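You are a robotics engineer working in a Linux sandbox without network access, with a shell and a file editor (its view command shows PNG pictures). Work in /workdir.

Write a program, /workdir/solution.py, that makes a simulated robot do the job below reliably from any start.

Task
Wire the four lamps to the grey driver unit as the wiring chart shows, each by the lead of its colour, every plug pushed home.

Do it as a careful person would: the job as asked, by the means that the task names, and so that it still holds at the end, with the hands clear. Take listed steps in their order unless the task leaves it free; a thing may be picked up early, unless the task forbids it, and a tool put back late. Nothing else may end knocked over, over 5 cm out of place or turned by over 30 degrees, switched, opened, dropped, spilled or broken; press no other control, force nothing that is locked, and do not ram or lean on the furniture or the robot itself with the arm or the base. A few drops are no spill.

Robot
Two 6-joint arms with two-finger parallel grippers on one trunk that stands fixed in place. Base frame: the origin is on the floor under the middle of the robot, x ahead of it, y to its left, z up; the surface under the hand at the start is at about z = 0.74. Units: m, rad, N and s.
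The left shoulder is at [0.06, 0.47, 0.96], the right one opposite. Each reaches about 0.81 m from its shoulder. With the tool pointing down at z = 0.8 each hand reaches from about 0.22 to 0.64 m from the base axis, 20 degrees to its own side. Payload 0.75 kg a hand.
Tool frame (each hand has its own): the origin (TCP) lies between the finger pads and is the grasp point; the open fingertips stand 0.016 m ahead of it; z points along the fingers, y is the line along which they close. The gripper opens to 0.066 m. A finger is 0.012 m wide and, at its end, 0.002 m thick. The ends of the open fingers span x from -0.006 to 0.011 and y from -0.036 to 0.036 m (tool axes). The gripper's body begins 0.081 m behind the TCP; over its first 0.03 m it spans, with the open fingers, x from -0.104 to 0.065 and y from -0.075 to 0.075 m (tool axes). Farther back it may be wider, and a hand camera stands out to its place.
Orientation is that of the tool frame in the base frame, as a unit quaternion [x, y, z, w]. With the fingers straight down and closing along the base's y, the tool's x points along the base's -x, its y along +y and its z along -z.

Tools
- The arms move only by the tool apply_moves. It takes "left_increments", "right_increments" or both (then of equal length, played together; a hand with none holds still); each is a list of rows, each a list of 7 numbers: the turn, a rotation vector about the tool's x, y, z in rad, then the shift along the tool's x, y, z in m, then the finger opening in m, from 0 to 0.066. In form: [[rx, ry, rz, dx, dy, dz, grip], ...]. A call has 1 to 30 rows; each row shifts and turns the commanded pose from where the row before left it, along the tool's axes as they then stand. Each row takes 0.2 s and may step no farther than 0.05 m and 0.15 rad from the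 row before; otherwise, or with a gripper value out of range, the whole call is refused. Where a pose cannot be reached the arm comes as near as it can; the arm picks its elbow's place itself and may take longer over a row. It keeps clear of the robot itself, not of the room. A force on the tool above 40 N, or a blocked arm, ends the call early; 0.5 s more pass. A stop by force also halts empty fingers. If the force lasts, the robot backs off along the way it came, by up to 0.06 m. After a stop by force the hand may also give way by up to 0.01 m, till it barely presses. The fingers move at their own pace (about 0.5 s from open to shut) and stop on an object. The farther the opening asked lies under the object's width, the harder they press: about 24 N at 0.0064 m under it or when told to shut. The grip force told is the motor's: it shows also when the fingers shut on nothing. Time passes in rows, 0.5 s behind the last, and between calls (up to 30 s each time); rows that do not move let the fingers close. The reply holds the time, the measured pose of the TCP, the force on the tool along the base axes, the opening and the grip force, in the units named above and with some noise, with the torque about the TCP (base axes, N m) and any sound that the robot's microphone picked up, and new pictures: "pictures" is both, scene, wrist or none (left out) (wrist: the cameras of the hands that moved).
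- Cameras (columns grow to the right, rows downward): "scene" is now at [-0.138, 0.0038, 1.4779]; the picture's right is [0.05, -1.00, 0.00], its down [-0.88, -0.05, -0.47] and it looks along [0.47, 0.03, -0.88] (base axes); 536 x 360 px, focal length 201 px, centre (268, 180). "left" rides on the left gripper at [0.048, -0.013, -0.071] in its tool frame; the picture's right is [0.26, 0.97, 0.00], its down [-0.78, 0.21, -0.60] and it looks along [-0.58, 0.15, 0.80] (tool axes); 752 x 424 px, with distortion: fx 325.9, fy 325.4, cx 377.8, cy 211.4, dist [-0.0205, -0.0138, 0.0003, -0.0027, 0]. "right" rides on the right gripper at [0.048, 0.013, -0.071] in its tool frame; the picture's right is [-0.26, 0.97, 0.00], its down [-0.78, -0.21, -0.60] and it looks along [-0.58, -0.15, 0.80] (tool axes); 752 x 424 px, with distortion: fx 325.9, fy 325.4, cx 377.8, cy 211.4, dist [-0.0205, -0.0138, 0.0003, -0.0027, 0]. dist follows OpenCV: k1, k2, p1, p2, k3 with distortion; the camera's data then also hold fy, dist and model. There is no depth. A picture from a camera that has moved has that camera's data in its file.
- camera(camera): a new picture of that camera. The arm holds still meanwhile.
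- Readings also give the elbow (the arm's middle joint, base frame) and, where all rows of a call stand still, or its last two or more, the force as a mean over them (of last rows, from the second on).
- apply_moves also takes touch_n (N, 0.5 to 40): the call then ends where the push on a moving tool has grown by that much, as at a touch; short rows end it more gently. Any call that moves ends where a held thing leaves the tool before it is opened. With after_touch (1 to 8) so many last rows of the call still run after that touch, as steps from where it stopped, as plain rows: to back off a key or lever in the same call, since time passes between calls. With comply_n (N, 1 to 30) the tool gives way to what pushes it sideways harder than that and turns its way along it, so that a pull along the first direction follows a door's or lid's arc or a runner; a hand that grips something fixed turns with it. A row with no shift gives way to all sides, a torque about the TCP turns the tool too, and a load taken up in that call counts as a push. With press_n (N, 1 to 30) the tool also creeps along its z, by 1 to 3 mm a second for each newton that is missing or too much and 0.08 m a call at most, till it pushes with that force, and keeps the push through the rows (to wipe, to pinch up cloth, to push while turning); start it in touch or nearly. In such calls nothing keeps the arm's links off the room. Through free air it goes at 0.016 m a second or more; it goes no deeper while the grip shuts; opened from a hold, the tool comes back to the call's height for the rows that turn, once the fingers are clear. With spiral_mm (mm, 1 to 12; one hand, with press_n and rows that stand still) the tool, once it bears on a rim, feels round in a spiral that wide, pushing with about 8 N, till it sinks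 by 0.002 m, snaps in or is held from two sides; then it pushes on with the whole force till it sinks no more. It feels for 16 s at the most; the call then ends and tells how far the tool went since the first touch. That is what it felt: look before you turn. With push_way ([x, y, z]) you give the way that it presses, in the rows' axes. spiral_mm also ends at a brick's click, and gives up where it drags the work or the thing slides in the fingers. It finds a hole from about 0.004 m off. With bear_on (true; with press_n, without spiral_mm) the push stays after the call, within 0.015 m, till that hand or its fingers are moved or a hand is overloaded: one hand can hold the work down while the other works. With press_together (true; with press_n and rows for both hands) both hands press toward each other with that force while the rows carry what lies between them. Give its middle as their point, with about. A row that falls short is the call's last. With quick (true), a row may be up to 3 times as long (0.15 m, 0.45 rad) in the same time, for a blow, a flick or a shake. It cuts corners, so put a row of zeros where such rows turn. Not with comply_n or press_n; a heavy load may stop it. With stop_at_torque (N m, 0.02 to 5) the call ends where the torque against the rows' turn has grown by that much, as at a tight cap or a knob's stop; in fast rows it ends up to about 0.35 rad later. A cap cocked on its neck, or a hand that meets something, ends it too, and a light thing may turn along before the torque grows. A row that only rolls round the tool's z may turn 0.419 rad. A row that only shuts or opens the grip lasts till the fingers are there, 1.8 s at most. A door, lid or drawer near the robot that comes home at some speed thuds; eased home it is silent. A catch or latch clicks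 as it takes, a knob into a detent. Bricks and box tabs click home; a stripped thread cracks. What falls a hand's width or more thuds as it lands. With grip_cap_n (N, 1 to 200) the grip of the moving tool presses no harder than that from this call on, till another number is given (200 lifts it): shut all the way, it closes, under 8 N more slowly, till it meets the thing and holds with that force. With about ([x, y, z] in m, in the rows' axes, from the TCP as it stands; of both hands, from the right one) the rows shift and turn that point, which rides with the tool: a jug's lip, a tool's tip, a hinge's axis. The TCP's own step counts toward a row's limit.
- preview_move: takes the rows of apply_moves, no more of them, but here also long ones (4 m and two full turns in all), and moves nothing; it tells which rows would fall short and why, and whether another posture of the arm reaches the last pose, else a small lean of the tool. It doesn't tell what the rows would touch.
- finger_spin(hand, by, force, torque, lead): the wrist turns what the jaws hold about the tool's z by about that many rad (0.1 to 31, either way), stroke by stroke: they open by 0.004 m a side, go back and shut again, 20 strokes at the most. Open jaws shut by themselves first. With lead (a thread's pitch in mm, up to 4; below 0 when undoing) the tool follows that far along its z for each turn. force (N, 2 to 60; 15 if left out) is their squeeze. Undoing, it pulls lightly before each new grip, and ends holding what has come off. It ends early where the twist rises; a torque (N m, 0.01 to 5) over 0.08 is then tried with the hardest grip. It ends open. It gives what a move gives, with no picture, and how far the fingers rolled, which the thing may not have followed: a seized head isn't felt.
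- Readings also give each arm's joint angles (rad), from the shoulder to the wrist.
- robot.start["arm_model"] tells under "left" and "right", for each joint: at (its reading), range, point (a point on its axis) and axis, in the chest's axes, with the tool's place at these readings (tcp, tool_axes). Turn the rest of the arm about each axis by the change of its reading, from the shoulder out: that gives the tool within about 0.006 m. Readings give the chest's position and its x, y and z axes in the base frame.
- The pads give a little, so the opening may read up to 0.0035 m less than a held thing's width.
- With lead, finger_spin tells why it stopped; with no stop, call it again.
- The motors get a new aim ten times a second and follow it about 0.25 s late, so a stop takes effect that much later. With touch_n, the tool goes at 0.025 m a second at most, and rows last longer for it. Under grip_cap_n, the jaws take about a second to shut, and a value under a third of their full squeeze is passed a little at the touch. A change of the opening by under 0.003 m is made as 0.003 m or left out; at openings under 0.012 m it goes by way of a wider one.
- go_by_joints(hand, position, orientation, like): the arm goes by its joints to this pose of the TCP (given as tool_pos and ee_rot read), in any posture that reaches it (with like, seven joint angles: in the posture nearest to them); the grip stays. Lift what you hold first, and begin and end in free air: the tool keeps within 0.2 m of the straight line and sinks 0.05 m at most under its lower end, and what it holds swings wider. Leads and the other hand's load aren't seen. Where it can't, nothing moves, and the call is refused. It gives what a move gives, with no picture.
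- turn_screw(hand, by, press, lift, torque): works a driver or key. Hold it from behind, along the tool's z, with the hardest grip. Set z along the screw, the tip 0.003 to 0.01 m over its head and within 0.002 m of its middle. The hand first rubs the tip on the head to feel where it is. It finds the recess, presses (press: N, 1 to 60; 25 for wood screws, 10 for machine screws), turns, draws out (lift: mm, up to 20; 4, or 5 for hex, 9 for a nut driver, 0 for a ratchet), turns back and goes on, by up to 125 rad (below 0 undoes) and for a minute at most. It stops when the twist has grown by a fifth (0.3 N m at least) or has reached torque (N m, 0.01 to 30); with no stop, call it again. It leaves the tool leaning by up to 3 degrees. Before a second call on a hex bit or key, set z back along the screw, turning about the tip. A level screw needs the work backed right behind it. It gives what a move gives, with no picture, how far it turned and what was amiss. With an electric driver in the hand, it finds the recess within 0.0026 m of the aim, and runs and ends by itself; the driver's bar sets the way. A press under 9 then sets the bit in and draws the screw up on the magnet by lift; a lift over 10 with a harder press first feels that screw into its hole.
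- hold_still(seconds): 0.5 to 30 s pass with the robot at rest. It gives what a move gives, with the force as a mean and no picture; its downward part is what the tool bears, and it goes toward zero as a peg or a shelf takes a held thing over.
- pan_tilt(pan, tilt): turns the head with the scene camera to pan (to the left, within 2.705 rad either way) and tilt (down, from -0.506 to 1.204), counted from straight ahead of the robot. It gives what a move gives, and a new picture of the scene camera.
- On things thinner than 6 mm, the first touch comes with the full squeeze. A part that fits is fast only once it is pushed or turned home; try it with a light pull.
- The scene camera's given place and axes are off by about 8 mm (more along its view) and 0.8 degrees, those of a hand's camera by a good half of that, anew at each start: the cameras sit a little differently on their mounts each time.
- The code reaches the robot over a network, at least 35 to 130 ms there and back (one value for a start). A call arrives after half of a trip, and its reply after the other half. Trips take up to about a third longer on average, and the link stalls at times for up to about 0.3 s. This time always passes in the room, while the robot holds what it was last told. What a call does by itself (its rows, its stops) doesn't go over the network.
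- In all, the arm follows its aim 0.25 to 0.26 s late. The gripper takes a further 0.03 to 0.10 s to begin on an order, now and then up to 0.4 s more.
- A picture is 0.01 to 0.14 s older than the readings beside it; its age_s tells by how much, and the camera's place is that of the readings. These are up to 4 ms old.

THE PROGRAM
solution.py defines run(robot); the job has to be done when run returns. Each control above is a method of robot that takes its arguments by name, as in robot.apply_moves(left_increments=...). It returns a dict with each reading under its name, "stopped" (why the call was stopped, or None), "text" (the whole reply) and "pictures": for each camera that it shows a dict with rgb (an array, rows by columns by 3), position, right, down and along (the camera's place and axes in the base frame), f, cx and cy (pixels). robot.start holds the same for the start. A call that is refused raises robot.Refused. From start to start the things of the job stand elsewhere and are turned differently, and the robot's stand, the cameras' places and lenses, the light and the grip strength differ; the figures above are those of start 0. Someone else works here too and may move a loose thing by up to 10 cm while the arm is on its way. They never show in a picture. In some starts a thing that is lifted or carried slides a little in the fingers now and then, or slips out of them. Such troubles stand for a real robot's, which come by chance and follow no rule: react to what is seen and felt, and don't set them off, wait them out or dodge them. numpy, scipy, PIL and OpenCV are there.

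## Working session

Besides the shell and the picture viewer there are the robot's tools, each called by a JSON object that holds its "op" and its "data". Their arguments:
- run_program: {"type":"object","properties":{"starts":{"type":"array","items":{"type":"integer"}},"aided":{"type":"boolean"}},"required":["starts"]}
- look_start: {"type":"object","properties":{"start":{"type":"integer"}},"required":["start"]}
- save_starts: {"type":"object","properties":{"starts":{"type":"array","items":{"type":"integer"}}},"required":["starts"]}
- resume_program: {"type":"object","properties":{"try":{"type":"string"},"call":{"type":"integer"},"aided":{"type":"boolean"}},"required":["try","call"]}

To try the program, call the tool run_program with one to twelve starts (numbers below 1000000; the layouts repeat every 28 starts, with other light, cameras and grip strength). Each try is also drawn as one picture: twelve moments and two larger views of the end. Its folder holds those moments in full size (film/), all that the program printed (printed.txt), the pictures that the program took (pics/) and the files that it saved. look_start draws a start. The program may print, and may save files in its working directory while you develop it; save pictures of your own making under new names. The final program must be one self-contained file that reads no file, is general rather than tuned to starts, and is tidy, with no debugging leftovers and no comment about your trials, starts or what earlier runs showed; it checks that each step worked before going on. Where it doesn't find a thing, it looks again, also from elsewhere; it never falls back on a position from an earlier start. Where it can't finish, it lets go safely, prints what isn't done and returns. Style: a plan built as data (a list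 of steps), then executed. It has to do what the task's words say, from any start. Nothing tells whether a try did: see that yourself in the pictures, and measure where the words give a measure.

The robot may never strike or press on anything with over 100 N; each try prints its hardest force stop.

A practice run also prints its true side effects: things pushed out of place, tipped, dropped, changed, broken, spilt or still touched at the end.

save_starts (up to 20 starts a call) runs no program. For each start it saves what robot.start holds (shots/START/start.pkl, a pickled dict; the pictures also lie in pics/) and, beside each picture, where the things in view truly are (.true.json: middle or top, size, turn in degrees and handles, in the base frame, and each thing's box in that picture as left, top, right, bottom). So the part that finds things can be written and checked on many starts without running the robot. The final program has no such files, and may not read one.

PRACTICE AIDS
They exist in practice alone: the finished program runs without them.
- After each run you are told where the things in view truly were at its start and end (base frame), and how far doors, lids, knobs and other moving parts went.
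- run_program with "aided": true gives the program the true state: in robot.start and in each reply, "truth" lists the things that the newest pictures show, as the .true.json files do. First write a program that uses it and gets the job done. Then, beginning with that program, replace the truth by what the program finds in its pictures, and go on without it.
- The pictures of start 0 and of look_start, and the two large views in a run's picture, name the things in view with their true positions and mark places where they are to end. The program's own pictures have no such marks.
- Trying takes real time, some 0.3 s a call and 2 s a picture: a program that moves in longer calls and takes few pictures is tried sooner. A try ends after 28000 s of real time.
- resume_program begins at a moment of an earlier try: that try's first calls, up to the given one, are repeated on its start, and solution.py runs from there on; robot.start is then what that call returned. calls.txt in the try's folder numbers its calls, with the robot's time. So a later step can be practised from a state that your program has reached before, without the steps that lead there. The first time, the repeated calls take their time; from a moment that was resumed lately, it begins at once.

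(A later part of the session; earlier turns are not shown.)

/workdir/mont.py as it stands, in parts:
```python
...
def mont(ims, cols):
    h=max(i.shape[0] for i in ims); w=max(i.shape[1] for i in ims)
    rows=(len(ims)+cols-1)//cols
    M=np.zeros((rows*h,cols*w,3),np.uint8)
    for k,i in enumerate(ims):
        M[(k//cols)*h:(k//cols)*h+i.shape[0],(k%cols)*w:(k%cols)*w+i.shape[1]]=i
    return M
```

{"op": "run_program", "data": {"starts": [93,94,95,96,97,98,99,100,101,102,103,104]}}

```text
start 93: the program ran to its end; ended at 650 s after 448 calls; force stops 0; side effects: none; picture: runs/028_start93/film.png
truly, at the start (base frame, m): red lead middle [0.252, 0.187, 0.743]; red plug middle [0.286, 0.376, 0.746], turned 172.0 degrees; green lead middle [0.36, 0.223, 0.743]; green plug middle [0.395, 0.413, 0.746], turned -133.0 degrees; green plug middle [0.321, 0.034, 0.746], turned -58.0 degrees; yellow lead middle [0.45, 0.122, 0.743]; yellow plug middle [0.448, 0.314, 0.746], turned -135.0 degrees; yellow plug middle [0.447, -0.071, 0.746], turned -50.0 degrees; socket lid middle [0.522, -0.205, 0.794], turned to -0.0 degrees (shut 0.0, open 115.0); brown mailer left inner wall middle [0.343, -0.227, 0.741], turned to 0.0 degrees (shut 90.0, open 0.0); red sample socket middle [0.518, -0.205, 0.768], turned -90.0 degrees; brown mailer left wall top middle [0.343, -0.264, 0.741], turned to 0.0 degrees (shut 90.0, open 0.0); frosted lens middle [0.378, 0.48, 0.746], turned -90.0 degrees; brown mailer left outer wall middle [0.343, -0.302, 0.741], turned to -0.0 degrees (shut 90.0, open 0.0); reflector middle [0.288, 0.535, 0.75], turned -90.0 degrees; brown mailer left back ear middle [0.43, -0.316, 0.741], turned to 0.0 degrees (shut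 90.0, open 0.0)
truly, at the end (base frame, m): blue lead middle [0.397, 0.225, 0.77]; blue plug middle [0.487, 0.117, 0.783], turned 127.0 degrees; red lead middle [0.382, 0.224, 0.763]; red plug middle [0.487, 0.189, 0.783], turned 147.0 degrees; green lead middle [0.386, 0.009, 0.764]; green plug middle [0.487, 0.081, 0.782], turned -35.0 degrees; green plug middle [0.487, -0.063, 0.782], turned -96.0 degrees; yellow lead middle [0.387, 0.079, 0.762]; yellow plug middle [0.487, 0.153, 0.783], turned -35.0 degrees; yellow plug middle [0.488, 0.005, 0.782], turned 89.0 degrees; brown mailer front wall middle [0.255, -0.43, 0.741], turned to 0.0 degrees (shut 90.0, open 0.0); brown mailer middle [0.343, -0.43, 0.741], turned -90.0 degrees; brown mailer left front ear middle [0.256, -0.316, 0.741], turned to -0.0 degrees (shut 90.0, open 0.0); frosted lens middle [0.378, 0.48, 0.746], turned -90.0 degrees; brown mailer left outer wall middle [0.343, -0.302, 0.741], turned to -0.0 degrees (shut 90.0, open 0.0); reflector middle [0.288, 0.535, 0.75], turned -90.0 degrees
truly, parts that move: socket lid turns from 0 (shut) to 115 (open) degrees: -0 at the start, -0 to -0 on the way, -0 at the end; brown mailer left inner wall turns from 90 (shut) to 0 (open) degrees: 0 at the start, 0 to 0 on the way, 0 at the end; brown mailer left wall top turns from 90 (shut) to 0 (open) degrees: 0 at the start, 0 to 0 on the way, 0 at the end; brown mailer left outer wall turns from 90 (shut) to 0 (open) degrees: -0 at the start, -0 to -0 on the way, -0 at the end; brown mailer left back ear turns from 90 (shut) to 0 (open) degrees: 0 at the start, 0 to 0 on the way, 0 at the end; brown mailer front wall turns from 90 (shut) to 0 (open) degrees: 0 at the start, 0 to 0 on the way,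 0 at the end; brown mailer left front ear turns from 90 (shut) to 0 (open) degrees: -0 at the start, -0 to -0 on the way, -0 at the end; brown mailer back wall turns from 90 (shut) to 0 (open) degrees: -0 at the start, -0 to -0 on the way, -0 at the end

start 94: the program ran to its end; ended at 752 s after 487 calls; force stops 0; side effects: none; picture: runs/028_start94/film.png
truly, at the start (base frame, m): blue lead middle [0.232, 0.145, 0.744]; blue plug middle [0.209, 0.335, 0.746], turned -170.0 degrees; blue plug middle [0.244, -0.044, 0.747], turned 86.0 degrees; red lead middle [0.257, 0.055, 0.743]; red plug middle [0.221, 0.239, 0.747], turned 107.0 degrees; red plug middle [0.284, -0.134, 0.746], turned 29.0 degrees; green lead middle [0.326, 0.044, 0.743]; green plug middle [0.33, 0.237, 0.746], turned -124.0 degrees; green plug middle [0.317, -0.149, 0.746], turned -49.0 degrees; yellow lead middle [0.409, -0.055, 0.743]; yellow plug middle [0.408, 0.137, 0.746], turned -135.0 degrees; yellow plug middle [0.405, -0.248, 0.746], turned -50.0 degrees; socket lid middle [0.522, -0.305, 0.794], turned to -0.0 degrees (shut 0.0, open 115.0); red sample socket middle [0.518, -0.305, 0.768], turned -90.0 degrees; brown mailer left inner wall middle [0.343, -0.327, 0.741], turned to 0.0 degrees (shut 90.0, open 0.0); brown mailer left wall top middle [0.343, -0.364, 0.741], turned to 0.0 degrees (shut 90.0, open 0.0)
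truly, at the end (base frame, m): blue lead middle [0.396, 0.126, 0.77]; blue plug middle [0.487, 0.018, 0.782], turned -91.0 degrees; red lead middle [0.383, 0.136, 0.762]; red plug middle [0.487, 0.165, 0.782], turned 0.0 degrees; red plug middle [0.487, 0.089, 0.782], turned -87.0 degrees; green lead middle [0.386, -0.091, 0.769]; green plug middle [0.487, -0.019, 0.782], turned 85.0 degrees; green plug middle [0.488, -0.165, 0.782], turned 90.0 degrees; yellow lead middle [0.387, -0.02, 0.762]; yellow plug middle [0.487, 0.053, 0.782], turned -29.0 degrees; yellow plug middle [0.488, -0.095, 0.782], turned -101.0 degrees; reflector middle [0.288, 0.435, 0.75], turned -90.0 degrees; brown mailer left outer wall middle [0.343, -0.402, 0.741], turned to -0.0 degrees (shut 90.0, open 0.0); brown mailer left front ear middle [0.256, -0.416, 0.741], turned to -0.0 degrees (shut 90.0, open 0.0); brown mailer left wall top middle [0.343, -0.364, 0.741], turned to 0.0 degrees (shut 90.0, open 0.0); frosted lens middle [0.378, 0.38, 0.746], turned -90.0 degrees
truly, parts that move: socket lid turns from 0 (shut) to 115 (open) degrees: -0 at the start, -0 to -0 on the way, -0 at the end; brown mailer left inner wall turns from 90 (shut) to 0 (open) degrees: 0 at the start, 0 to 0 on the way, 0 at the end; brown mailer left wall top turns from 90 (shut) to 0 (open) degrees: 0 at the start, 0 to 0 on the way, 0 at the end; brown mailer left outer wall turns from 90 (shut) to 0 (open) degrees: -0 at the start, -0 to -0 on the way, -0 at the end; brown mailer left front ear turns from 90 (shut) to 0 (open) degrees: -0 at the start, -0 to -0 on the way, -0 at the end; brown mailer left back ear turns from 90 (shut) to 0 (open) degrees: 0 at the start, 0 to 0 on the way, 0 at the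 end

start 95: the program ran to its end; ended at 594 s after 400 calls; force stops 0; side effects: none; picture: runs/028_start95/film.png
truly, at the start (base frame, m): blue lead middle [0.267, -0.059, 0.743]; blue plug middle [0.246, 0.133, 0.746], turned -130.0 degrees; blue plug middle [0.284, -0.25, 0.746], turned -47.0 degrees; red lead middle [0.298, 0.087, 0.743]; red plug middle [0.304, 0.28, 0.746], turned -132.0 degrees; red plug middle [0.288, -0.105, 0.746], turned -53.0 degrees; green lead middle [0.389, -0.042, 0.743]; green plug middle [0.37, 0.15, 0.746], turned -100.0 degrees; green plug middle [0.429, -0.231, 0.746], turned -47.0 degrees; yellow lead middle [0.391, 0.127, 0.743]; yellow plug middle [0.387, 0.319, 0.746], turned -120.0 degrees; yellow plug middle [0.389, -0.066, 0.746], turned -72.0 degrees; brown mailer left inner wall middle [0.343, -0.327, 0.741], turned to 0.0 degrees (shut 90.0, open 0.0); socket lid middle [0.522, -0.305, 0.794], turned to -0.0 degrees (shut 0.0, open 115.0); red sample socket middle [0.518, -0.305, 0.768], turned -90.0 degrees; brown mailer left wall top middle [0.343, -0.364, 0.741], turned to 0.0 degrees (shut 90.0, open 0.0)
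truly, at the end (base frame, m): blue lead middle [0.397, 0.125, 0.77]; blue plug middle [0.487, 0.235, 0.783], turned -30.0 degrees; blue plug middle [0.487, 0.017, 0.782], turned -94.0 degrees; red lead middle [0.382, 0.125, 0.763]; red plug middle [0.487, 0.165, 0.782], turned -18.0 degrees; red plug middle [0.487, 0.089, 0.782], turned 156.0 degrees; green lead middle [0.387, -0.093, 0.763]; green plug middle [0.487, -0.018, 0.782], turned 82.0 degrees; green plug middle [0.488, -0.165, 0.782], turned -75.0 degrees; yellow lead middle [0.388, -0.024, 0.762]; yellow plug middle [0.487, 0.053, 0.782], turned -38.0 degrees; yellow plug middle [0.487, -0.095, 0.782], turned -154.0 degrees; reflector middle [0.288, 0.435, 0.75], turned -90.0 degrees; brown mailer left outer wall middle [0.343, -0.402, 0.741], turned to -0.0 degrees (shut 90.0, open 0.0); brown mailer left wall top middle [0.343, -0.364, 0.741], turned to 0.0 degrees (shut 90.0, open 0.0); brown mailer left front ear middle [0.256, -0.416, 0.741], turned to -0.0 degrees (shut 90.0, open 0.0)
truly, parts that move: brown mailer left inner wall turns from 90 (shut) to 0 (open) degrees: 0 at the start, 0 to 0 on the way, 0 at the end; socket lid turns from 0 (shut) to 115 (open) degrees: -0 at the start, -0 to -0 on the way, -0 at the end; brown mailer left wall top turns from 90 (shut) to 0 (open) degrees: 0 at the start, 0 to 0 on the way, 0 at the end; brown mailer left outer wall turns from 90 (shut) to 0 (open) degrees: -0 at the start, -0 to -0 on the way, -0 at the end; brown mailer left front ear turns from 90 (shut) to 0 (open) degrees: -0 at the start, -0 to -0 on the way, -0 at the end

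start 96: the program ran to its end; ended at 651 s after 442 calls; force stops 0; side effects: none; picture: runs/028_start96/film.png
truly, at the start (base frame, m): blue lead middle [0.246, -0.023, 0.743]; blue plug middle [0.248, 0.17, 0.746], turned -137.0 degrees; blue plug middle [0.239, -0.216, 0.746], turned -54.0 degrees; red lead middle [0.306, -0.034, 0.743]; red plug middle [0.322, 0.158, 0.746], turned -135.0 degrees; red plug middle [0.286, -0.226, 0.746], turned -56.0 degrees; green lead middle [0.394, 0.079, 0.743]; green plug middle [0.451, 0.264, 0.746], turned -140.0 degrees; green plug middle [0.332, -0.103, 0.746], turned -65.0 degrees; yellow lead middle [0.438, 0.139, 0.743]; yellow plug middle [0.496, 0.323, 0.746], turned -153.0 degrees; yellow plug middle [0.377, -0.044, 0.746], turned -68.0 degrees; brown mailer left inner wall middle [0.343, -0.327, 0.741], turned to 0.0 degrees (shut 90.0, open 0.0); socket lid middle [0.522, -0.305, 0.794], turned to -0.0 degrees (shut 0.0, open 115.0); brown mailer left wall top middle [0.343, -0.364, 0.741], turned to 0.0 degrees (shut 90.0, open 0.0); red sample socket middle [0.518, -0.305, 0.768], turned -90.0 degrees
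truly, at the end (base frame, m): blue lead middle [0.396, 0.125, 0.776]; blue plug middle [0.487, 0.235, 0.782], turned -65.0 degrees; blue plug middle [0.487, 0.017, 0.782], turned 91.0 degrees; red lead middle [0.382, 0.126, 0.768]; red plug middle [0.487, 0.165, 0.782], turned 90.0 degrees; red plug middle [0.487, 0.089, 0.782], turned 91.0 degrees; green lead middle [0.387, -0.092, 0.764]; green plug middle [0.487, -0.019, 0.783], turned 81.0 degrees; green plug middle [0.488, -0.165, 0.782], turned -122.0 degrees; yellow lead middle [0.387, -0.022, 0.762]; yellow plug middle [0.488, 0.053, 0.782], turned -147.0 degrees; yellow plug middle [0.487, -0.095, 0.782], turned -157.0 degrees; reflector middle [0.288, 0.435, 0.75], turned -90.0 degrees; brown mailer left outer wall middle [0.343, -0.402, 0.741], turned to -0.0 degrees (shut 90.0, open 0.0); brown mailer left front ear middle [0.256, -0.416, 0.741], turned to -0.0 degrees (shut 90.0, open 0.0); frosted lens middle [0.378, 0.38, 0.746], turned -90.0 degrees
truly, parts that move: brown mailer left inner wall turns from 90 (shut) to 0 (open) degrees: 0 at the start, 0 to 0 on the way, 0 at the end; socket lid turns from 0 (shut) to 115 (open) degrees: -0 at the start, -0 to -0 on the way, -0 at the end; brown mailer left wall top turns from 90 (shut) to 0 (open) degrees: 0 at the start, 0 to 0 on the way, 0 at the end; brown mailer left outer wall turns from 90 (shut) to 0 (open) degrees: -0 at the start, -0 to -0 on the way, -0 at the end; brown mailer left front ear turns from 90 (shut) to 0 (open) degrees: -0 at the start, -0 to -0 on the way, -0 at the end

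start 97: the program ran to its end; ended at 577 s after 401 calls; force stops 0; side effects: none; picture: runs/028_start97/film.png
truly, at the start (base frame, m): blue lead middle [0.311, -0.046, 0.746]; blue plug middle [0.373, 0.137, 0.746], turned 71.0 degrees; blue plug middle [0.251, -0.228, 0.746], turned -156.0 degrees; red lead middle [0.281, 0.101, 0.743]; red plug middle [0.254, 0.292, 0.746], turned -122.0 degrees; red plug middle [0.303, -0.091, 0.746], turned -56.0 degrees; green lead middle [0.339, 0.121, 0.743]; green plug middle [0.314, 0.312, 0.746], turned -115.0 degrees; green plug middle [0.359, -0.071, 0.746], turned -37.0 degrees; yellow lead middle [0.44, -0.089, 0.743]; yellow plug middle [0.449, 0.104, 0.746], turned -138.0 degrees; yellow plug middle [0.427, -0.281, 0.746], turned -53.0 degrees; frosted lens middle [0.378, 0.38, 0.746], turned -90.0 degrees; brown mailer left inner wall middle [0.343, -0.327, 0.741], turned to 0.0 degrees (shut 90.0, open 0.0); socket lid middle [0.522, -0.305, 0.794], turned to -0.0 degrees (shut 0.0, open 115.0); bezel middle [0.488, 0.415, 0.75], turned -90.0 degrees
truly, at the end (base frame, m): blue lead middle [0.401, 0.113, 0.766]; blue plug middle [0.488, 0.235, 0.782], turned -76.0 degrees; blue plug middle [0.487, 0.017, 0.783], turned 100.0 degrees; red lead middle [0.382, 0.125, 0.763]; red plug middle [0.488, 0.165, 0.782], turned -53.0 degrees; red plug middle [0.487, 0.089, 0.782], turned 123.0 degrees; green lead middle [0.401, -0.056, 0.769]; green plug middle [0.487, -0.019, 0.782], turned 86.0 degrees; green plug middle [0.487, -0.165, 0.782], turned 169.0 degrees; yellow lead middle [0.388, -0.025, 0.76]; yellow plug middle [0.487, 0.053, 0.782], turned 85.0 degrees; yellow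 plug middle [0.487, -0.095, 0.781], turned -12.0 degrees; reflector middle [0.288, 0.435, 0.75], turned -90.0 degrees; brown mailer left outer wall middle [0.343, -0.402, 0.741], turned to -0.0 degrees (shut 90.0, open 0.0); brown mailer left front ear middle [0.256, -0.416, 0.741], turned to -0.0 degrees (shut 90.0, open 0.0); brown mailer left wall top middle [0.343, -0.364, 0.741], turned to 0.0 degrees (shut 90.0, open 0.0)
truly, parts that move: brown mailer left inner wall turns from 90 (shut) to 0 (open) degrees: 0 at the start, 0 to 0 on the way, 0 at the end; socket lid turns from 0 (shut) to 115 (open) degrees: -0 at the start, -0 to -0 on the way, -0 at the end; brown mailer left outer wall turns from 90 (shut) to 0 (open) degrees: -0 at the start, -0 to -0 on the way, -0 at the end; brown mailer left front ear turns from 90 (shut) to 0 (open) degrees: -0 at the start, -0 to -0 on the way, -0 at the end; brown mailer left wall top turns from 90 (shut) to 0 (open) degrees: 0 at the start, 0 to 0 on the way, 0 at the end

start 98: the program ran to its end; ended at 612 s after 406 calls; force stops 0; side effects: none; picture: runs/028_start98/film.png
truly, at the start (base frame, m): blue lead middle [0.228, 0.003, 0.743]; blue plug middle [0.227, 0.196, 0.746], turned -136.0 degrees; blue plug middle [0.225, -0.189, 0.746], turned -53.0 degrees; red lead middle [0.331, -0.093, 0.744]; red plug middle [0.282, 0.093, 0.747], turned 105.0 degrees; red plug middle [0.373, -0.281, 0.746], turned -13.0 degrees; green lead middle [0.319, 0.064, 0.743]; green plug middle [0.366, 0.251, 0.746], turned -123.0 degrees; green plug middle [0.266, -0.122, 0.746], turned -53.0 degrees; yellow lead middle [0.46, -0.096, 0.743]; yellow plug middle [0.432, 0.094, 0.746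], turned -127.0 degrees; yellow plug middle [0.483, -0.288, 0.746], turned -42.0 degrees; frosted lens middle [0.378, 0.33, 0.746], turned -90.0 degrees; reflector middle [0.288, 0.385, 0.75], turned -90.0 degrees; bezel middle [0.488, 0.365, 0.75], turned -90.0 degrees; brown mailer left inner wall middle [0.343, -0.377, 0.741], turned to 0.0 degrees (shut 90.0, open 0.0)
truly, at the end (base frame, m): blue lead middle [0.396, 0.076, 0.77]; blue plug middle [0.487, 0.185, 0.782], turned -37.0 degrees; blue plug middle [0.487, -0.033, 0.782], turned 95.0 degrees; red lead middle [0.382, 0.07, 0.763]; red plug middle [0.487, 0.115, 0.782], turned -58.0 degrees; red plug middle [0.487, 0.038, 0.782], turned 96.0 degrees; green lead middle [0.387, -0.14, 0.764]; green plug middle [0.487, -0.068, 0.782], turned 86.0 degrees; green plug middle [0.488, -0.215, 0.782], turned 106.0 degrees; yellow lead middle [0.387, -0.072, 0.762]; yellow plug middle [0.487, 0.003, 0.782], turned 94.0 degrees; yellow plug middle [0.488, -0.145, 0.782], turned 88.0 degrees; reflector middle [0.288, 0.385, 0.75], turned -90.0 degrees; brown mailer left inner wall middle [0.343, -0.377, 0.741], turned to 0.0 degrees (shut 90.0, open 0.0); brown mailer left wall top middle [0.343, -0.414, 0.741], turned to 0.0 degrees (shut 90.0, open 0.0); brown mailer left outer wall middle [0.343, -0.452, 0.741], turned to -0.0 degrees (shut 90.0, open 0.0)
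truly, parts that move: brown mailer left inner wall turns from 90 (shut) to 0 (open) degrees: 0 at the start, 0 to 0 on the way, 0 at the end; brown mailer left wall top turns from 90 (shut) to 0 (open) degrees: 0 at the start, 0 to 0 on the way, 0 at the end; brown mailer left outer wall turns from 90 (shut) to 0 (open) degrees: -0 at the start, -0 to -0 on the way, -0 at the end; brown mailer left front ear turns from 90 (shut) to 0 (open) degrees: -0 at the start, -0 to -0 on the way, -0 at the end; socket lid turns from 0 (shut) to 115 (open) degrees: -0 at the start, -0 to -0 on the way, -0 at the end

start 99: the program ran to its end; ended at 954 s after 597 calls; force stops 0; side effects: none; picture: runs/028_start99/film.png
truly, at the start (base frame, m): blue lead middle [0.341, -0.141, 0.744]; blue plug middle [0.373, 0.047, 0.746], turned 152.0 degrees; blue plug middle [0.3, -0.329, 0.746], turned -43.0 degrees; red lead middle [0.375, -0.151, 0.743]; red plug middle [0.312, 0.031, 0.746], turned -98.0 degrees; red plug middle [0.422, -0.337, 0.746], turned -37.0 degrees; green lead middle [0.337, 0.015, 0.744]; green plug middle [0.313, 0.205, 0.746], turned -143.0 degrees; green plug middle [0.339, -0.179, 0.747], turned 99.0 degrees; yellow lead middle [0.43, -0.012, 0.743]; yellow plug middle [0.429, 0.181, 0.746], turned -135.0 degrees; yellow plug middle [0.426, -0.204, 0.746], turned -51.0 degrees; frosted lens middle [0.378, 0.28, 0.746], turned -90.0 degrees; socket lid middle [0.522, -0.405, 0.794], turned to -0.0 degrees (shut 0.0, open 115.0); brown mailer left inner wall middle [0.343, -0.427, 0.741], turned to 0.0 degrees (shut 90.0, open 0.0); red sample socket middle [0.518, -0.405, 0.768], turned -90.0 degrees
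truly, at the end (base frame, m): blue lead middle [0.444, -0.016, 0.78]; blue plug middle [0.487, 0.134, 0.782], turned 94.0 degrees; blue plug middle [0.487, -0.083, 0.783], turned -178.0 degrees; red lead middle [0.456, -0.043, 0.781]; red plug middle [0.487, 0.065, 0.782], turned -123.0 degrees; red plug middle [0.487, -0.012, 0.782], turned 89.0 degrees; green lead middle [0.429, -0.148, 0.769]; green plug middle [0.487, -0.119, 0.781], turned -159.0 degrees; yellow lead middle [0.388, -0.111, 0.76]; yellow plug middle [0.487, -0.047, 0.781], turned 165.0 degrees; heat sink middle [0.398, 0.415, 0.763], turned -90.0 degrees; reflector middle [0.288, 0.335, 0.75], turned -90.0 degrees; brown mailer left inner wall middle [0.343, -0.427, 0.741], turned to 0.0 degrees (shut 90.0, open 0.0); brown mailer left wall top middle [0.343, -0.464, 0.741], turned to 0.0 degrees (shut 90.0, open 0.0); led module middle [0.288, 0.505, 0.744], turned -90.0 degrees; brown mailer left outer wall middle [0.343, -0.502, 0.741], turned to -0.0 degrees (shut 90.0, open 0.0)
truly, parts that move: socket lid turns from 0 (shut) to 115 (open) degrees: -0 at the start, -0 to -0 on the way, -0 at the end; brown mailer left inner wall turns from 90 (shut) to 0 (open) degrees: 0 at the start, 0 to 0 on the way, 0 at the end; brown mailer left wall top turns from 90 (shut) to 0 (open) degrees: 0 at the start, 0 to 0 on the way, 0 at the end; brown mailer left outer wall turns from 90 (shut) to 0 (open) degrees: -0 at the start, -0 to -0 on the way, -0 at the end; brown mailer left front ear turns from 90 (shut) to 0 (open) degrees: -0 at the start, -0 to -0 on the way, -0 at the end
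Gave up a move of the blue lead (set aside): the plug is not where it was seen.
Gave up a move of the blue lead (set aside): the plug is not where it was seen.
Gave up a move of the blue lead (set aside): the plug is not where it was seen.

start 100: the program ran to its end; ended at 597 s after 407 calls; force stops 0; side effects: none; picture: runs/028_start100/film.png
truly, at the start (base frame, m): blue lead middle [0.245, -0.119, 0.743]; blue plug middle [0.242, 0.074, 0.746], turned -135.0 degrees; blue plug middle [0.243, -0.312, 0.746], turned -53.0 degrees; red lead middle [0.263, 0.07, 0.743]; red plug middle [0.25, 0.262, 0.746], turned -107.0 degrees; red plug middle [0.268, -0.123, 0.746], turned -67.0 degrees; green lead middle [0.448, 0.0, 0.743]; green plug middle [0.456, 0.193, 0.746], turned -125.0 degrees; green plug middle [0.435, -0.192, 0.746], turned -50.0 degrees; yellow lead middle [0.376, -0.097, 0.743]; yellow plug middle [0.406, 0.094, 0.746], turned -144.0 degrees; yellow plug middle [0.342, -0.286, 0.746], turned -60.0 degrees; frosted lens middle [0.378, 0.33, 0.746], turned -90.0 degrees; reflector middle [0.288, 0.385, 0.75], turned -90.0 degrees; bezel middle [0.488, 0.365, 0.75], turned -90.0 degrees; heat sink middle [0.398, 0.465, 0.763], turned -90.0 degrees
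truly, at the end (base frame, m): blue lead middle [0.397, 0.075, 0.769]; blue plug middle [0.488, 0.185, 0.782], turned -43.0 degrees; blue plug middle [0.487, -0.033, 0.782], turned -151.0 degrees; red lead middle [0.382, 0.077, 0.762]; red plug middle [0.488, 0.115, 0.782], turned 70.0 degrees; red plug middle [0.488, 0.039, 0.782], turned -82.0 degrees; green lead middle [0.387, -0.137, 0.763]; green plug middle [0.487, -0.068, 0.782], turned 88.0 degrees; green plug middle [0.487, -0.215, 0.782], turned 118.0 degrees; yellow lead middle [0.387, -0.071, 0.764]; yellow plug middle [0.487, 0.003, 0.782], turned -86.0 degrees; yellow plug middle [0.487, -0.145, 0.782], turned -167.0 degrees; reflector middle [0.288, 0.385, 0.75], turned -90.0 degrees; brown mailer left wall top middle [0.343, -0.414, 0.741], turned to 0.0 degrees (shut 90.0, open 0.0); brown mailer left inner wall middle [0.343, -0.377, 0.741], turned to 0.0 degrees (shut 90.0, open 0.0); brown mailer left outer wall middle [0.343, -0.452, 0.741], turned to -0.0 degrees (shut 90.0, open 0.0)
truly, parts that move: brown mailer left wall top turns from 90 (shut) to 0 (open) degrees: 0 at the start, 0 to 0 on the way, 0 at the end; brown mailer left inner wall turns from 90 (shut) to 0 (open) degrees: 0 at the start, 0 to 0 on the way, 0 at the end; brown mailer left outer wall turns from 90 (shut) to 0 (open) degrees: -0 at the start, -0 to -0 on the way, -0 at the end; brown mailer left front ear turns from 90 (shut) to 0 (open) degrees: -0 at the start, -0 to -0 on the way, -0 at the end; socket lid turns from 0 (shut) to 115 (open) degrees: -0 at the start, -0 to -0 on the way, -0 at the end

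start 101: the program ran to its end; ended at 749 s after 506 calls; force stops 0; side effects: none; picture: runs/028_start101/film.png
truly, at the start (base frame, m): blue lead middle [0.235, -0.05, 0.743]; blue plug middle [0.226, 0.143, 0.746], turned -133.0 degrees; blue plug middle [0.24, -0.242, 0.746], turned -51.0 degrees; red lead middle [0.29, -0.048, 0.743]; red plug middle [0.291, 0.144, 0.746], turned -130.0 degrees; red plug middle [0.284, -0.241, 0.746], turned -52.0 degrees; green lead middle [0.338, 0.056, 0.743]; green plug middle [0.353, 0.248, 0.746], turned -126.0 degrees; green plug middle [0.32, -0.136, 0.746], turned -52.0 degrees; yellow lead middle [0.44, 0.073, 0.743]; yellow plug middle [0.469, 0.263, 0.746], turned -144.0 degrees; yellow plug middle [0.407, -0.117, 0.746], turned -59.0 degrees; socket lid middle [0.522, -0.355, 0.794], turned to -0.0 degrees (shut 0.0, open 115.0); frosted lens middle [0.378, 0.33, 0.746], turned -90.0 degrees; brown mailer left inner wall middle [0.343, -0.377, 0.741], turned to 0.0 degrees (shut 90.0, open 0.0); red sample socket middle [0.518, -0.355, 0.768], turned -90.0 degrees
truly, at the end (base frame, m): blue lead middle [0.397, 0.076, 0.769]; blue plug middle [0.488, 0.185, 0.782], turned -151.0 degrees; blue plug middle [0.488, -0.033, 0.782], turned 113.0 degrees; red lead middle [0.382, 0.074, 0.762]; red plug middle [0.487, 0.115, 0.782], turned 15.0 degrees; red plug middle [0.487, 0.039, 0.782], turned 37.0 degrees; green lead middle [0.387, -0.142, 0.763]; green plug middle [0.488, -0.069, 0.782], turned 100.0 degrees; green plug middle [0.488, -0.215, 0.782], turned -82.0 degrees; yellow lead middle [0.388, -0.064, 0.762]; yellow plug middle [0.487, 0.004, 0.782], turned 87.0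 degrees; reflector middle [0.288, 0.385, 0.75], turned -90.0 degrees; brown mailer left wall top middle [0.343, -0.414, 0.741], turned to 0.0 degrees (shut 90.0, open 0.0); brown mailer left inner wall middle [0.343, -0.377, 0.741], turned to 0.0 degrees (shut 90.0, open 0.0); brown mailer left outer wall middle [0.343, -0.452, 0.741], turned to -0.0 degrees (shut 90.0, open 0.0); brown mailer left front ear middle [0.256, -0.466, 0.741], turned to -0.0 degrees (shut 90.0, open 0.0)
truly, parts that move: socket lid turns from 0 (shut) to 115 (open) degrees: -0 at the start, -0 to -0 on the way, -0 at the end; brown mailer left inner wall turns from 90 (shut) to 0 (open) degrees: 0 at the start, 0 to 0 on the way, 0 at the end; brown mailer left wall top turns from 90 (shut) to 0 (open) degrees: 0 at the start, 0 to 0 on the way, 0 at the end; brown mailer left outer wall turns from 90 (shut) to 0 (open) degrees: -0 at the start, -0 to -0 on the way, -0 at the end; brown mailer left front ear turns from 90 (shut) to 0 (open) degrees: -0 at the start, -0 to -0 on the way, -0 at the end; brown mailer left back ear turns from 90 (shut) to 0 (open) degrees: 0 at the start, 0 to 0 on the way, 0 at the end

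start 102: the program ran to its end; ended at 600 s after 406 calls; force stops 0; side effects: none; picture: runs/028_start102/film.png
truly, at the start (base frame, m): blue lead middle [0.24, -0.149, 0.743]; blue plug middle [0.261, -0.34, 0.746], turned -46.0 degrees; red lead middle [0.298, 0.03, 0.743]; red plug middle [0.303, 0.223, 0.746], turned -131.0 degrees; red plug middle [0.288, -0.162, 0.746], turned -53.0 degrees; green lead middle [0.386, -0.161, 0.743]; green plug middle [0.43, 0.027, 0.746], turned -134.0 degrees; green plug middle [0.338, -0.347, 0.746], turned -61.0 degrees; yellow lead middle [0.418, -0.009, 0.744]; yellow plug middle [0.447, 0.181, 0.746], turned -131.0 degrees; yellow plug middle [0.394, -0.201, 0.746], turned -60.0 degrees; frosted lens middle [0.378, 0.28, 0.746], turned -90.0 degrees; reflector middle [0.288, 0.335, 0.75], turned -90.0 degrees; bezel middle [0.488, 0.315, 0.75], turned -90.0 degrees; socket lid middle [0.522, -0.405, 0.794], turned to -0.0 degrees (shut 0.0, open 115.0); brown mailer left inner wall middle [0.343, -0.427, 0.741], turned to 0.0 degrees (shut 90.0, open 0.0)
truly, at the end (base frame, m): blue lead middle [0.396, 0.025, 0.771]; blue plug middle [0.487, 0.135, 0.783], turned -38.0 degrees; blue plug middle [0.488, -0.083, 0.782], turned -130.0 degrees; red lead middle [0.382, 0.027, 0.763]; red plug middle [0.487, 0.065, 0.782], turned -2.0 degrees; red plug middle [0.488, -0.011, 0.782], turned 91.0 degrees; green lead middle [0.386, -0.191, 0.765]; yellow lead middle [0.387, -0.125, 0.763]; yellow plug middle [0.487, -0.047, 0.782], turned 89.0 degrees; yellow plug middle [0.488, -0.195, 0.782], turned 102.0 degrees; reflector middle [0.288, 0.335, 0.75], turned -90.0 degrees; brown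 mailer left inner wall middle [0.343, -0.427, 0.741], turned to 0.0 degrees (shut 90.0, open 0.0); heat sink middle [0.398, 0.415, 0.763], turned -90.0 degrees; brown mailer left wall top middle [0.343, -0.464, 0.741], turned to 0.0 degrees (shut 90.0, open 0.0); led module middle [0.288, 0.505, 0.744], turned -90.0 degrees; brown mailer left outer wall middle [0.343, -0.502, 0.741], turned to -0.0 degrees (shut 90.0, open 0.0)
truly, parts that move: socket lid turns from 0 (shut) to 115 (open) degrees: -0 at the start, -0 to -0 on the way, -0 at the end; brown mailer left inner wall turns from 90 (shut) to 0 (open) degrees: 0 at the start, 0 to 0 on the way, 0 at the end; brown mailer left wall top turns from 90 (shut) to 0 (open) degrees: 0 at the start, 0 to 0 on the way, 0 at the end; brown mailer left outer wall turns from 90 (shut) to 0 (open) degrees: -0 at the start, -0 to -0 on the way, -0 at the end; brown mailer left front ear turns from 90 (shut) to 0 (open) degrees: -0 at the start, -0 to -0 on the way, -0 at the end; brown mailer left back ear turns from 90 (shut) to 0 (open) degrees: 0 at the start, 0 to 0 on the way, 0 at the end

start 103: the program ran to its end; ended at 650 s after 436 calls; force stops 0; side effects: none; picture: runs/028_start103/film.png
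truly, at the start (base frame, m): blue lead middle [0.233, -0.018, 0.743]; blue plug middle [0.227, 0.175, 0.746], turned -134.0 degrees; blue plug middle [0.235, -0.21, 0.746], turned -52.0 degrees; red lead middle [0.308, 0.009, 0.743]; red plug middle [0.297, 0.202, 0.746], turned -94.0 degrees; red plug middle [0.348, -0.18, 0.746], turned -58.0 degrees; green lead middle [0.34, 0.153, 0.743]; green plug middle [0.356, 0.345, 0.746], turned -128.0 degrees; green plug middle [0.319, -0.039, 0.746], turned -59.0 degrees; yellow lead middle [0.47, 0.0, 0.743]; yellow plug middle [0.425, 0.187, 0.746], turned -126.0 degrees; yellow plug middle [0.512, -0.188, 0.746], turned 33.0 degrees; socket lid middle [0.522, -0.255, 0.794], turned to -0.0 degrees (shut 0.0, open 115.0); brown mailer left inner wall middle [0.343, -0.277, 0.741], turned to 0.0 degrees (shut 90.0, open 0.0); frosted lens middle [0.378, 0.43, 0.746], turned -90.0 degrees; red sample socket middle [0.518, -0.255, 0.768], turned -90.0 degrees
truly, at the end (base frame, m): blue lead middle [0.397, 0.174, 0.769]; blue plug middle [0.487, 0.285, 0.782], turned -150.0 degrees; blue plug middle [0.487, 0.066, 0.782], turned 93.0 degrees; red lead middle [0.383, 0.169, 0.762]; red plug middle [0.488, 0.215, 0.782], turned 110.0 degrees; red plug middle [0.488, 0.139, 0.782], turned -105.0 degrees; green lead middle [0.387, -0.04, 0.763]; green plug middle [0.487, 0.031, 0.782], turned 63.0 degrees; green plug middle [0.487, -0.115, 0.782], turned -98.0 degrees; yellow lead middle [0.388, 0.027, 0.762]; yellow plug middle [0.488, 0.103, 0.782], turned -97.0 degrees; yellow plug middle [0.487, -0.045, 0.782], turned 111.0 degrees; brown mailer left front ear middle [0.256, -0.366, 0.741], turned to -0.0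 degrees (shut 90.0, open 0.0); brown mailer left outer wall middle [0.343, -0.352, 0.741], turned to -0.0 degrees (shut 90.0, open 0.0); frosted lens middle [0.378, 0.43, 0.746], turned -90.0 degrees; reflector middle [0.288, 0.485, 0.75], turned -90.0 degrees
truly, parts that move: socket lid turns from 0 (shut) to 115 (open) degrees: -0 at the start, -0 to -0 on the way, -0 at the end; brown mailer left inner wall turns from 90 (shut) to 0 (open) degrees: 0 at the start, 0 to 0 on the way, 0 at the end; brown mailer left front ear turns from 90 (shut) to 0 (open) degrees: -0 at the start, -0 to -0 on the way, -0 at the end; brown mailer left outer wall turns from 90 (shut) to 0 (open) degrees: -0 at the start, -0 to -0 on the way, -0 at the end; brown mailer front wall turns from 90 (shut) to 0 (open) degrees: 0 at the start, 0 to 0 on the way, 0 at the end; brown mailer left wall top turns from 90 (shut) to 0 (open) degrees: 0 at the start, 0 to 0 on the way, 0 at the end; brown mailer left lid wing turns from 90 (shut) to 0 (open) degrees: 0 at the start, 0 to 0 on the way, 0 at the end

start 104: the program ran to its end; ended at 621 s after 404 calls; force stops 0; side effects: none; picture: runs/028_start104/film.png
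truly, at the start (base frame, m): blue lead middle [0.225, -0.035, 0.743]; blue plug middle [0.223, 0.158, 0.746], turned -135.0 degrees; blue plug middle [0.223, -0.228, 0.746], turned -53.0 degrees; red lead middle [0.332, -0.103, 0.744]; red plug middle [0.279, 0.083, 0.746], turned -112.0 degrees; red plug middle [0.393, -0.288, 0.747], turned 109.0 degrees; green lead middle [0.407, -0.104, 0.744]; green plug middle [0.449, 0.079, 0.746], turned -8.0 degrees; green plug middle [0.337, -0.282, 0.746], turned -88.0 degrees; yellow lead middle [0.414, -0.037, 0.743]; yellow plug middle [0.399, 0.155, 0.746], turned -149.0 degrees; yellow plug middle [0.431, -0.229, 0.746], turned -53.0 degrees; brown mailer left inner wall middle [0.343, -0.377, 0.741], turned to 0.0 degrees (shut 90.0, open 0.0); socket lid middle [0.522, -0.355, 0.794], turned to -0.0 degrees (shut 0.0, open 115.0); frosted lens middle [0.378, 0.33, 0.746], turned -90.0 degrees; brown mailer left wall top middle [0.343, -0.414, 0.741], turned to 0.0 degrees (shut 90.0, open 0.0)
truly, at the end (base frame, m): blue lead middle [0.396, 0.075, 0.77]; blue plug middle [0.487, 0.185, 0.783], turned -48.0 degrees; blue plug middle [0.487, -0.033, 0.783], turned 100.0 degrees; red lead middle [0.419, 0.018, 0.776]; red plug middle [0.487, 0.115, 0.782], turned -89.0 degrees; red plug middle [0.487, 0.038, 0.783], turned 101.0 degrees; green lead middle [0.417, -0.097, 0.773]; green plug middle [0.488, -0.069, 0.782], turned 117.0 degrees; yellow lead middle [0.388, -0.077, 0.759]; yellow plug middle [0.487, 0.002, 0.782], turned 96.0 degrees; reflector middle [0.288, 0.385, 0.75], turned -90.0 degrees; brown mailer left wall top middle [0.343, -0.414, 0.741], turned to 0.0 degrees (shut 90.0, open 0.0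); brown mailer left inner wall middle [0.343, -0.377, 0.741], turned to 0.0 degrees (shut 90.0, open 0.0); heat sink middle [0.398, 0.465, 0.763], turned -90.0 degrees; frosted lens middle [0.378, 0.33, 0.746], turned -90.0 degrees; brown mailer left outer wall middle [0.343, -0.452, 0.741], turned to -0.0 degrees (shut 90.0, open 0.0)
truly, parts that move: brown mailer left inner wall turns from 90 (shut) to 0 (open) degrees: 0 at the start, 0 to 0 on the way, 0 at the end; socket lid turns from 0 (shut) to 115 (open) degrees: -0 at the start, -0 to -0 on the way, -0 at the end; brown mailer left wall top turns from 90 (shut) to 0 (open) degrees: 0 at the start, 0 to 0 on the way, 0 at the end; brown mailer left outer wall turns from 90 (shut) to 0 (open) degrees: -0 at the start, -0 to -0 on the way, -0 at the end; brown mailer left front ear turns from 90 (shut) to 0 (open) degrees: -0 at the start, -0 to -0 on the way, -0 at the end
```

```bash
cd /workdir && ls runs | tail -15 && ls runs/028_start93 runs/028_start93/film | head -60 && cmp solution.py final_028.py && echo same
```

```text
027_start90
027_start91
027_start92
028_start100
028_start101
028_start102
028_start103
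028_start104
028_start93
028_start94
028_start95
028_start96
028_start97
028_start98
028_start99
runs/028_start93:
calls.txt
film
film.png
pics
printed.txt
solution.py

runs/028_start93/film:
00_0s.png
01_29s.png
02_59s.png
03_88s.png
04_121s.png
05_158s.png
06_218s.png
07_272s.png
08_342s.png
09_426s.png
10_533s.png
11_650s.png
same
```

View /workdir/runs/028_start93/film.png

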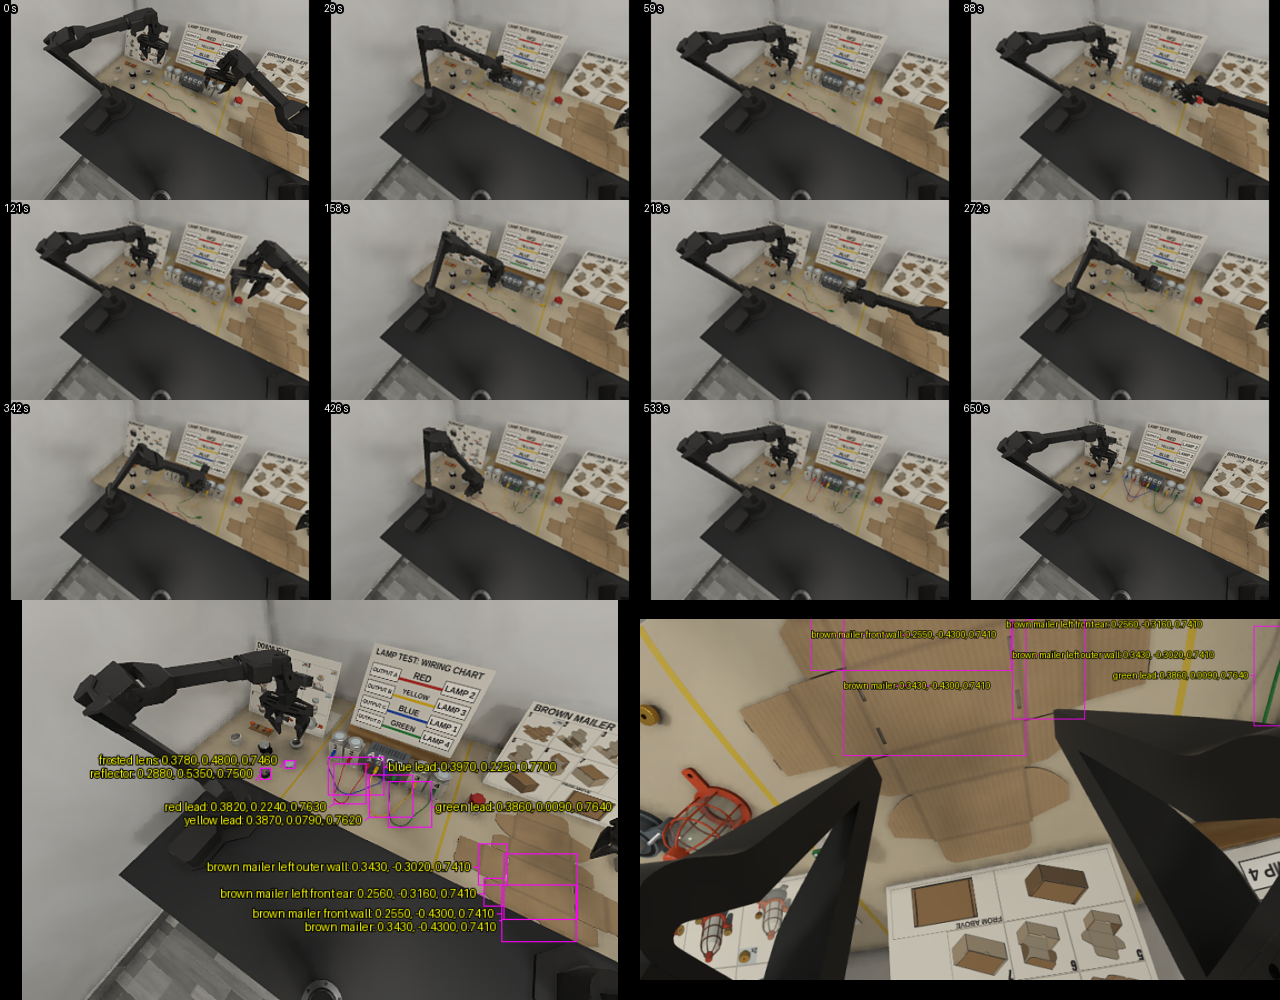

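```bash
cd /workdir && for s in 93 94 99; do ls runs/028_start$s/pics | grep png | tail -14 | tr '\n' ' '; echo; cat runs/028_start$s/printed.txt; done; cat mont.py; python -c "
from PIL import Image
print(Image.open('runs/028_start93/film.png').size, Image.open('runs/028_start93/film/11_650s.png').size)"
```

```text
437_right.png 439_right.png 442_left.png 452_left.png 455_left.png 473_left.png 475_left.png 477_left.png 479_left.png 481_left.png 483_left.png 485_left.png 487_left.png 490_right.png 
479_right.png 481_right.png 484_left.png 494_left.png 497_left.png 515_left.png 517_left.png 520_left.png 522_left.png 524_left.png 526_left.png 528_left.png 531_right.png 533_right.png 
558_right.png 560_right.png 562_right.png 585_left.png 607_right.png 629_right.png 632_left.png 634_left.png 636_left.png 638_left.png 641_right.png 643_right.png 645_right.png 647_right.png 
Gave up a move of the blue lead (set aside): the plug is not where it was seen.
Gave up a move of the blue lead (set aside): the plug is not where it was seen.
Gave up a move of the blue lead (set aside): the plug is not where it was seen.
import cv2, numpy as np, sys
def mont(ims, cols):
    h=max(i.shape[0] for i in ims); w=max(i.shape[1] for i in ims)
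    rows=(len(ims)+cols-1)//cols
    M=np.zeros((rows*h,cols*w,3),np.uint8)
    for k,i in enumerate(ims):
        M[(k//cols)*h:(k//cols)*h+i.shape[0],(k%cols)*w:(k%cols)*w+i.shape[1]]=i
    return M
(1280, 1000) (640, 400)
```

```bash
cd /workdir && cat > endv.py <<'E'
import sys,glob,cv2,numpy as np,mont
run=sys.argv[1]
rows=[]
for s in sys.argv[2:]:
    fs=sorted(glob.glob(f'runs/{run}_start{s}/pics/*.png'))[-8:]
    for f in fs:
        im=cv2.imread(f)
        h,w=im.shape[:2]
        im=cv2.resize(im,(470,265),interpolation=cv2.INTER_AREA)
        cv2.putText(im,s+' '+f.split('/')[-1][:-4],(4,16),0,0.55,(0,255,255),2)
        rows.append(im)
cv2.imwrite('v/a.png',mont.mont(rows,4))
E
python endv.py 028 93 94
```

```text
(no output)
```

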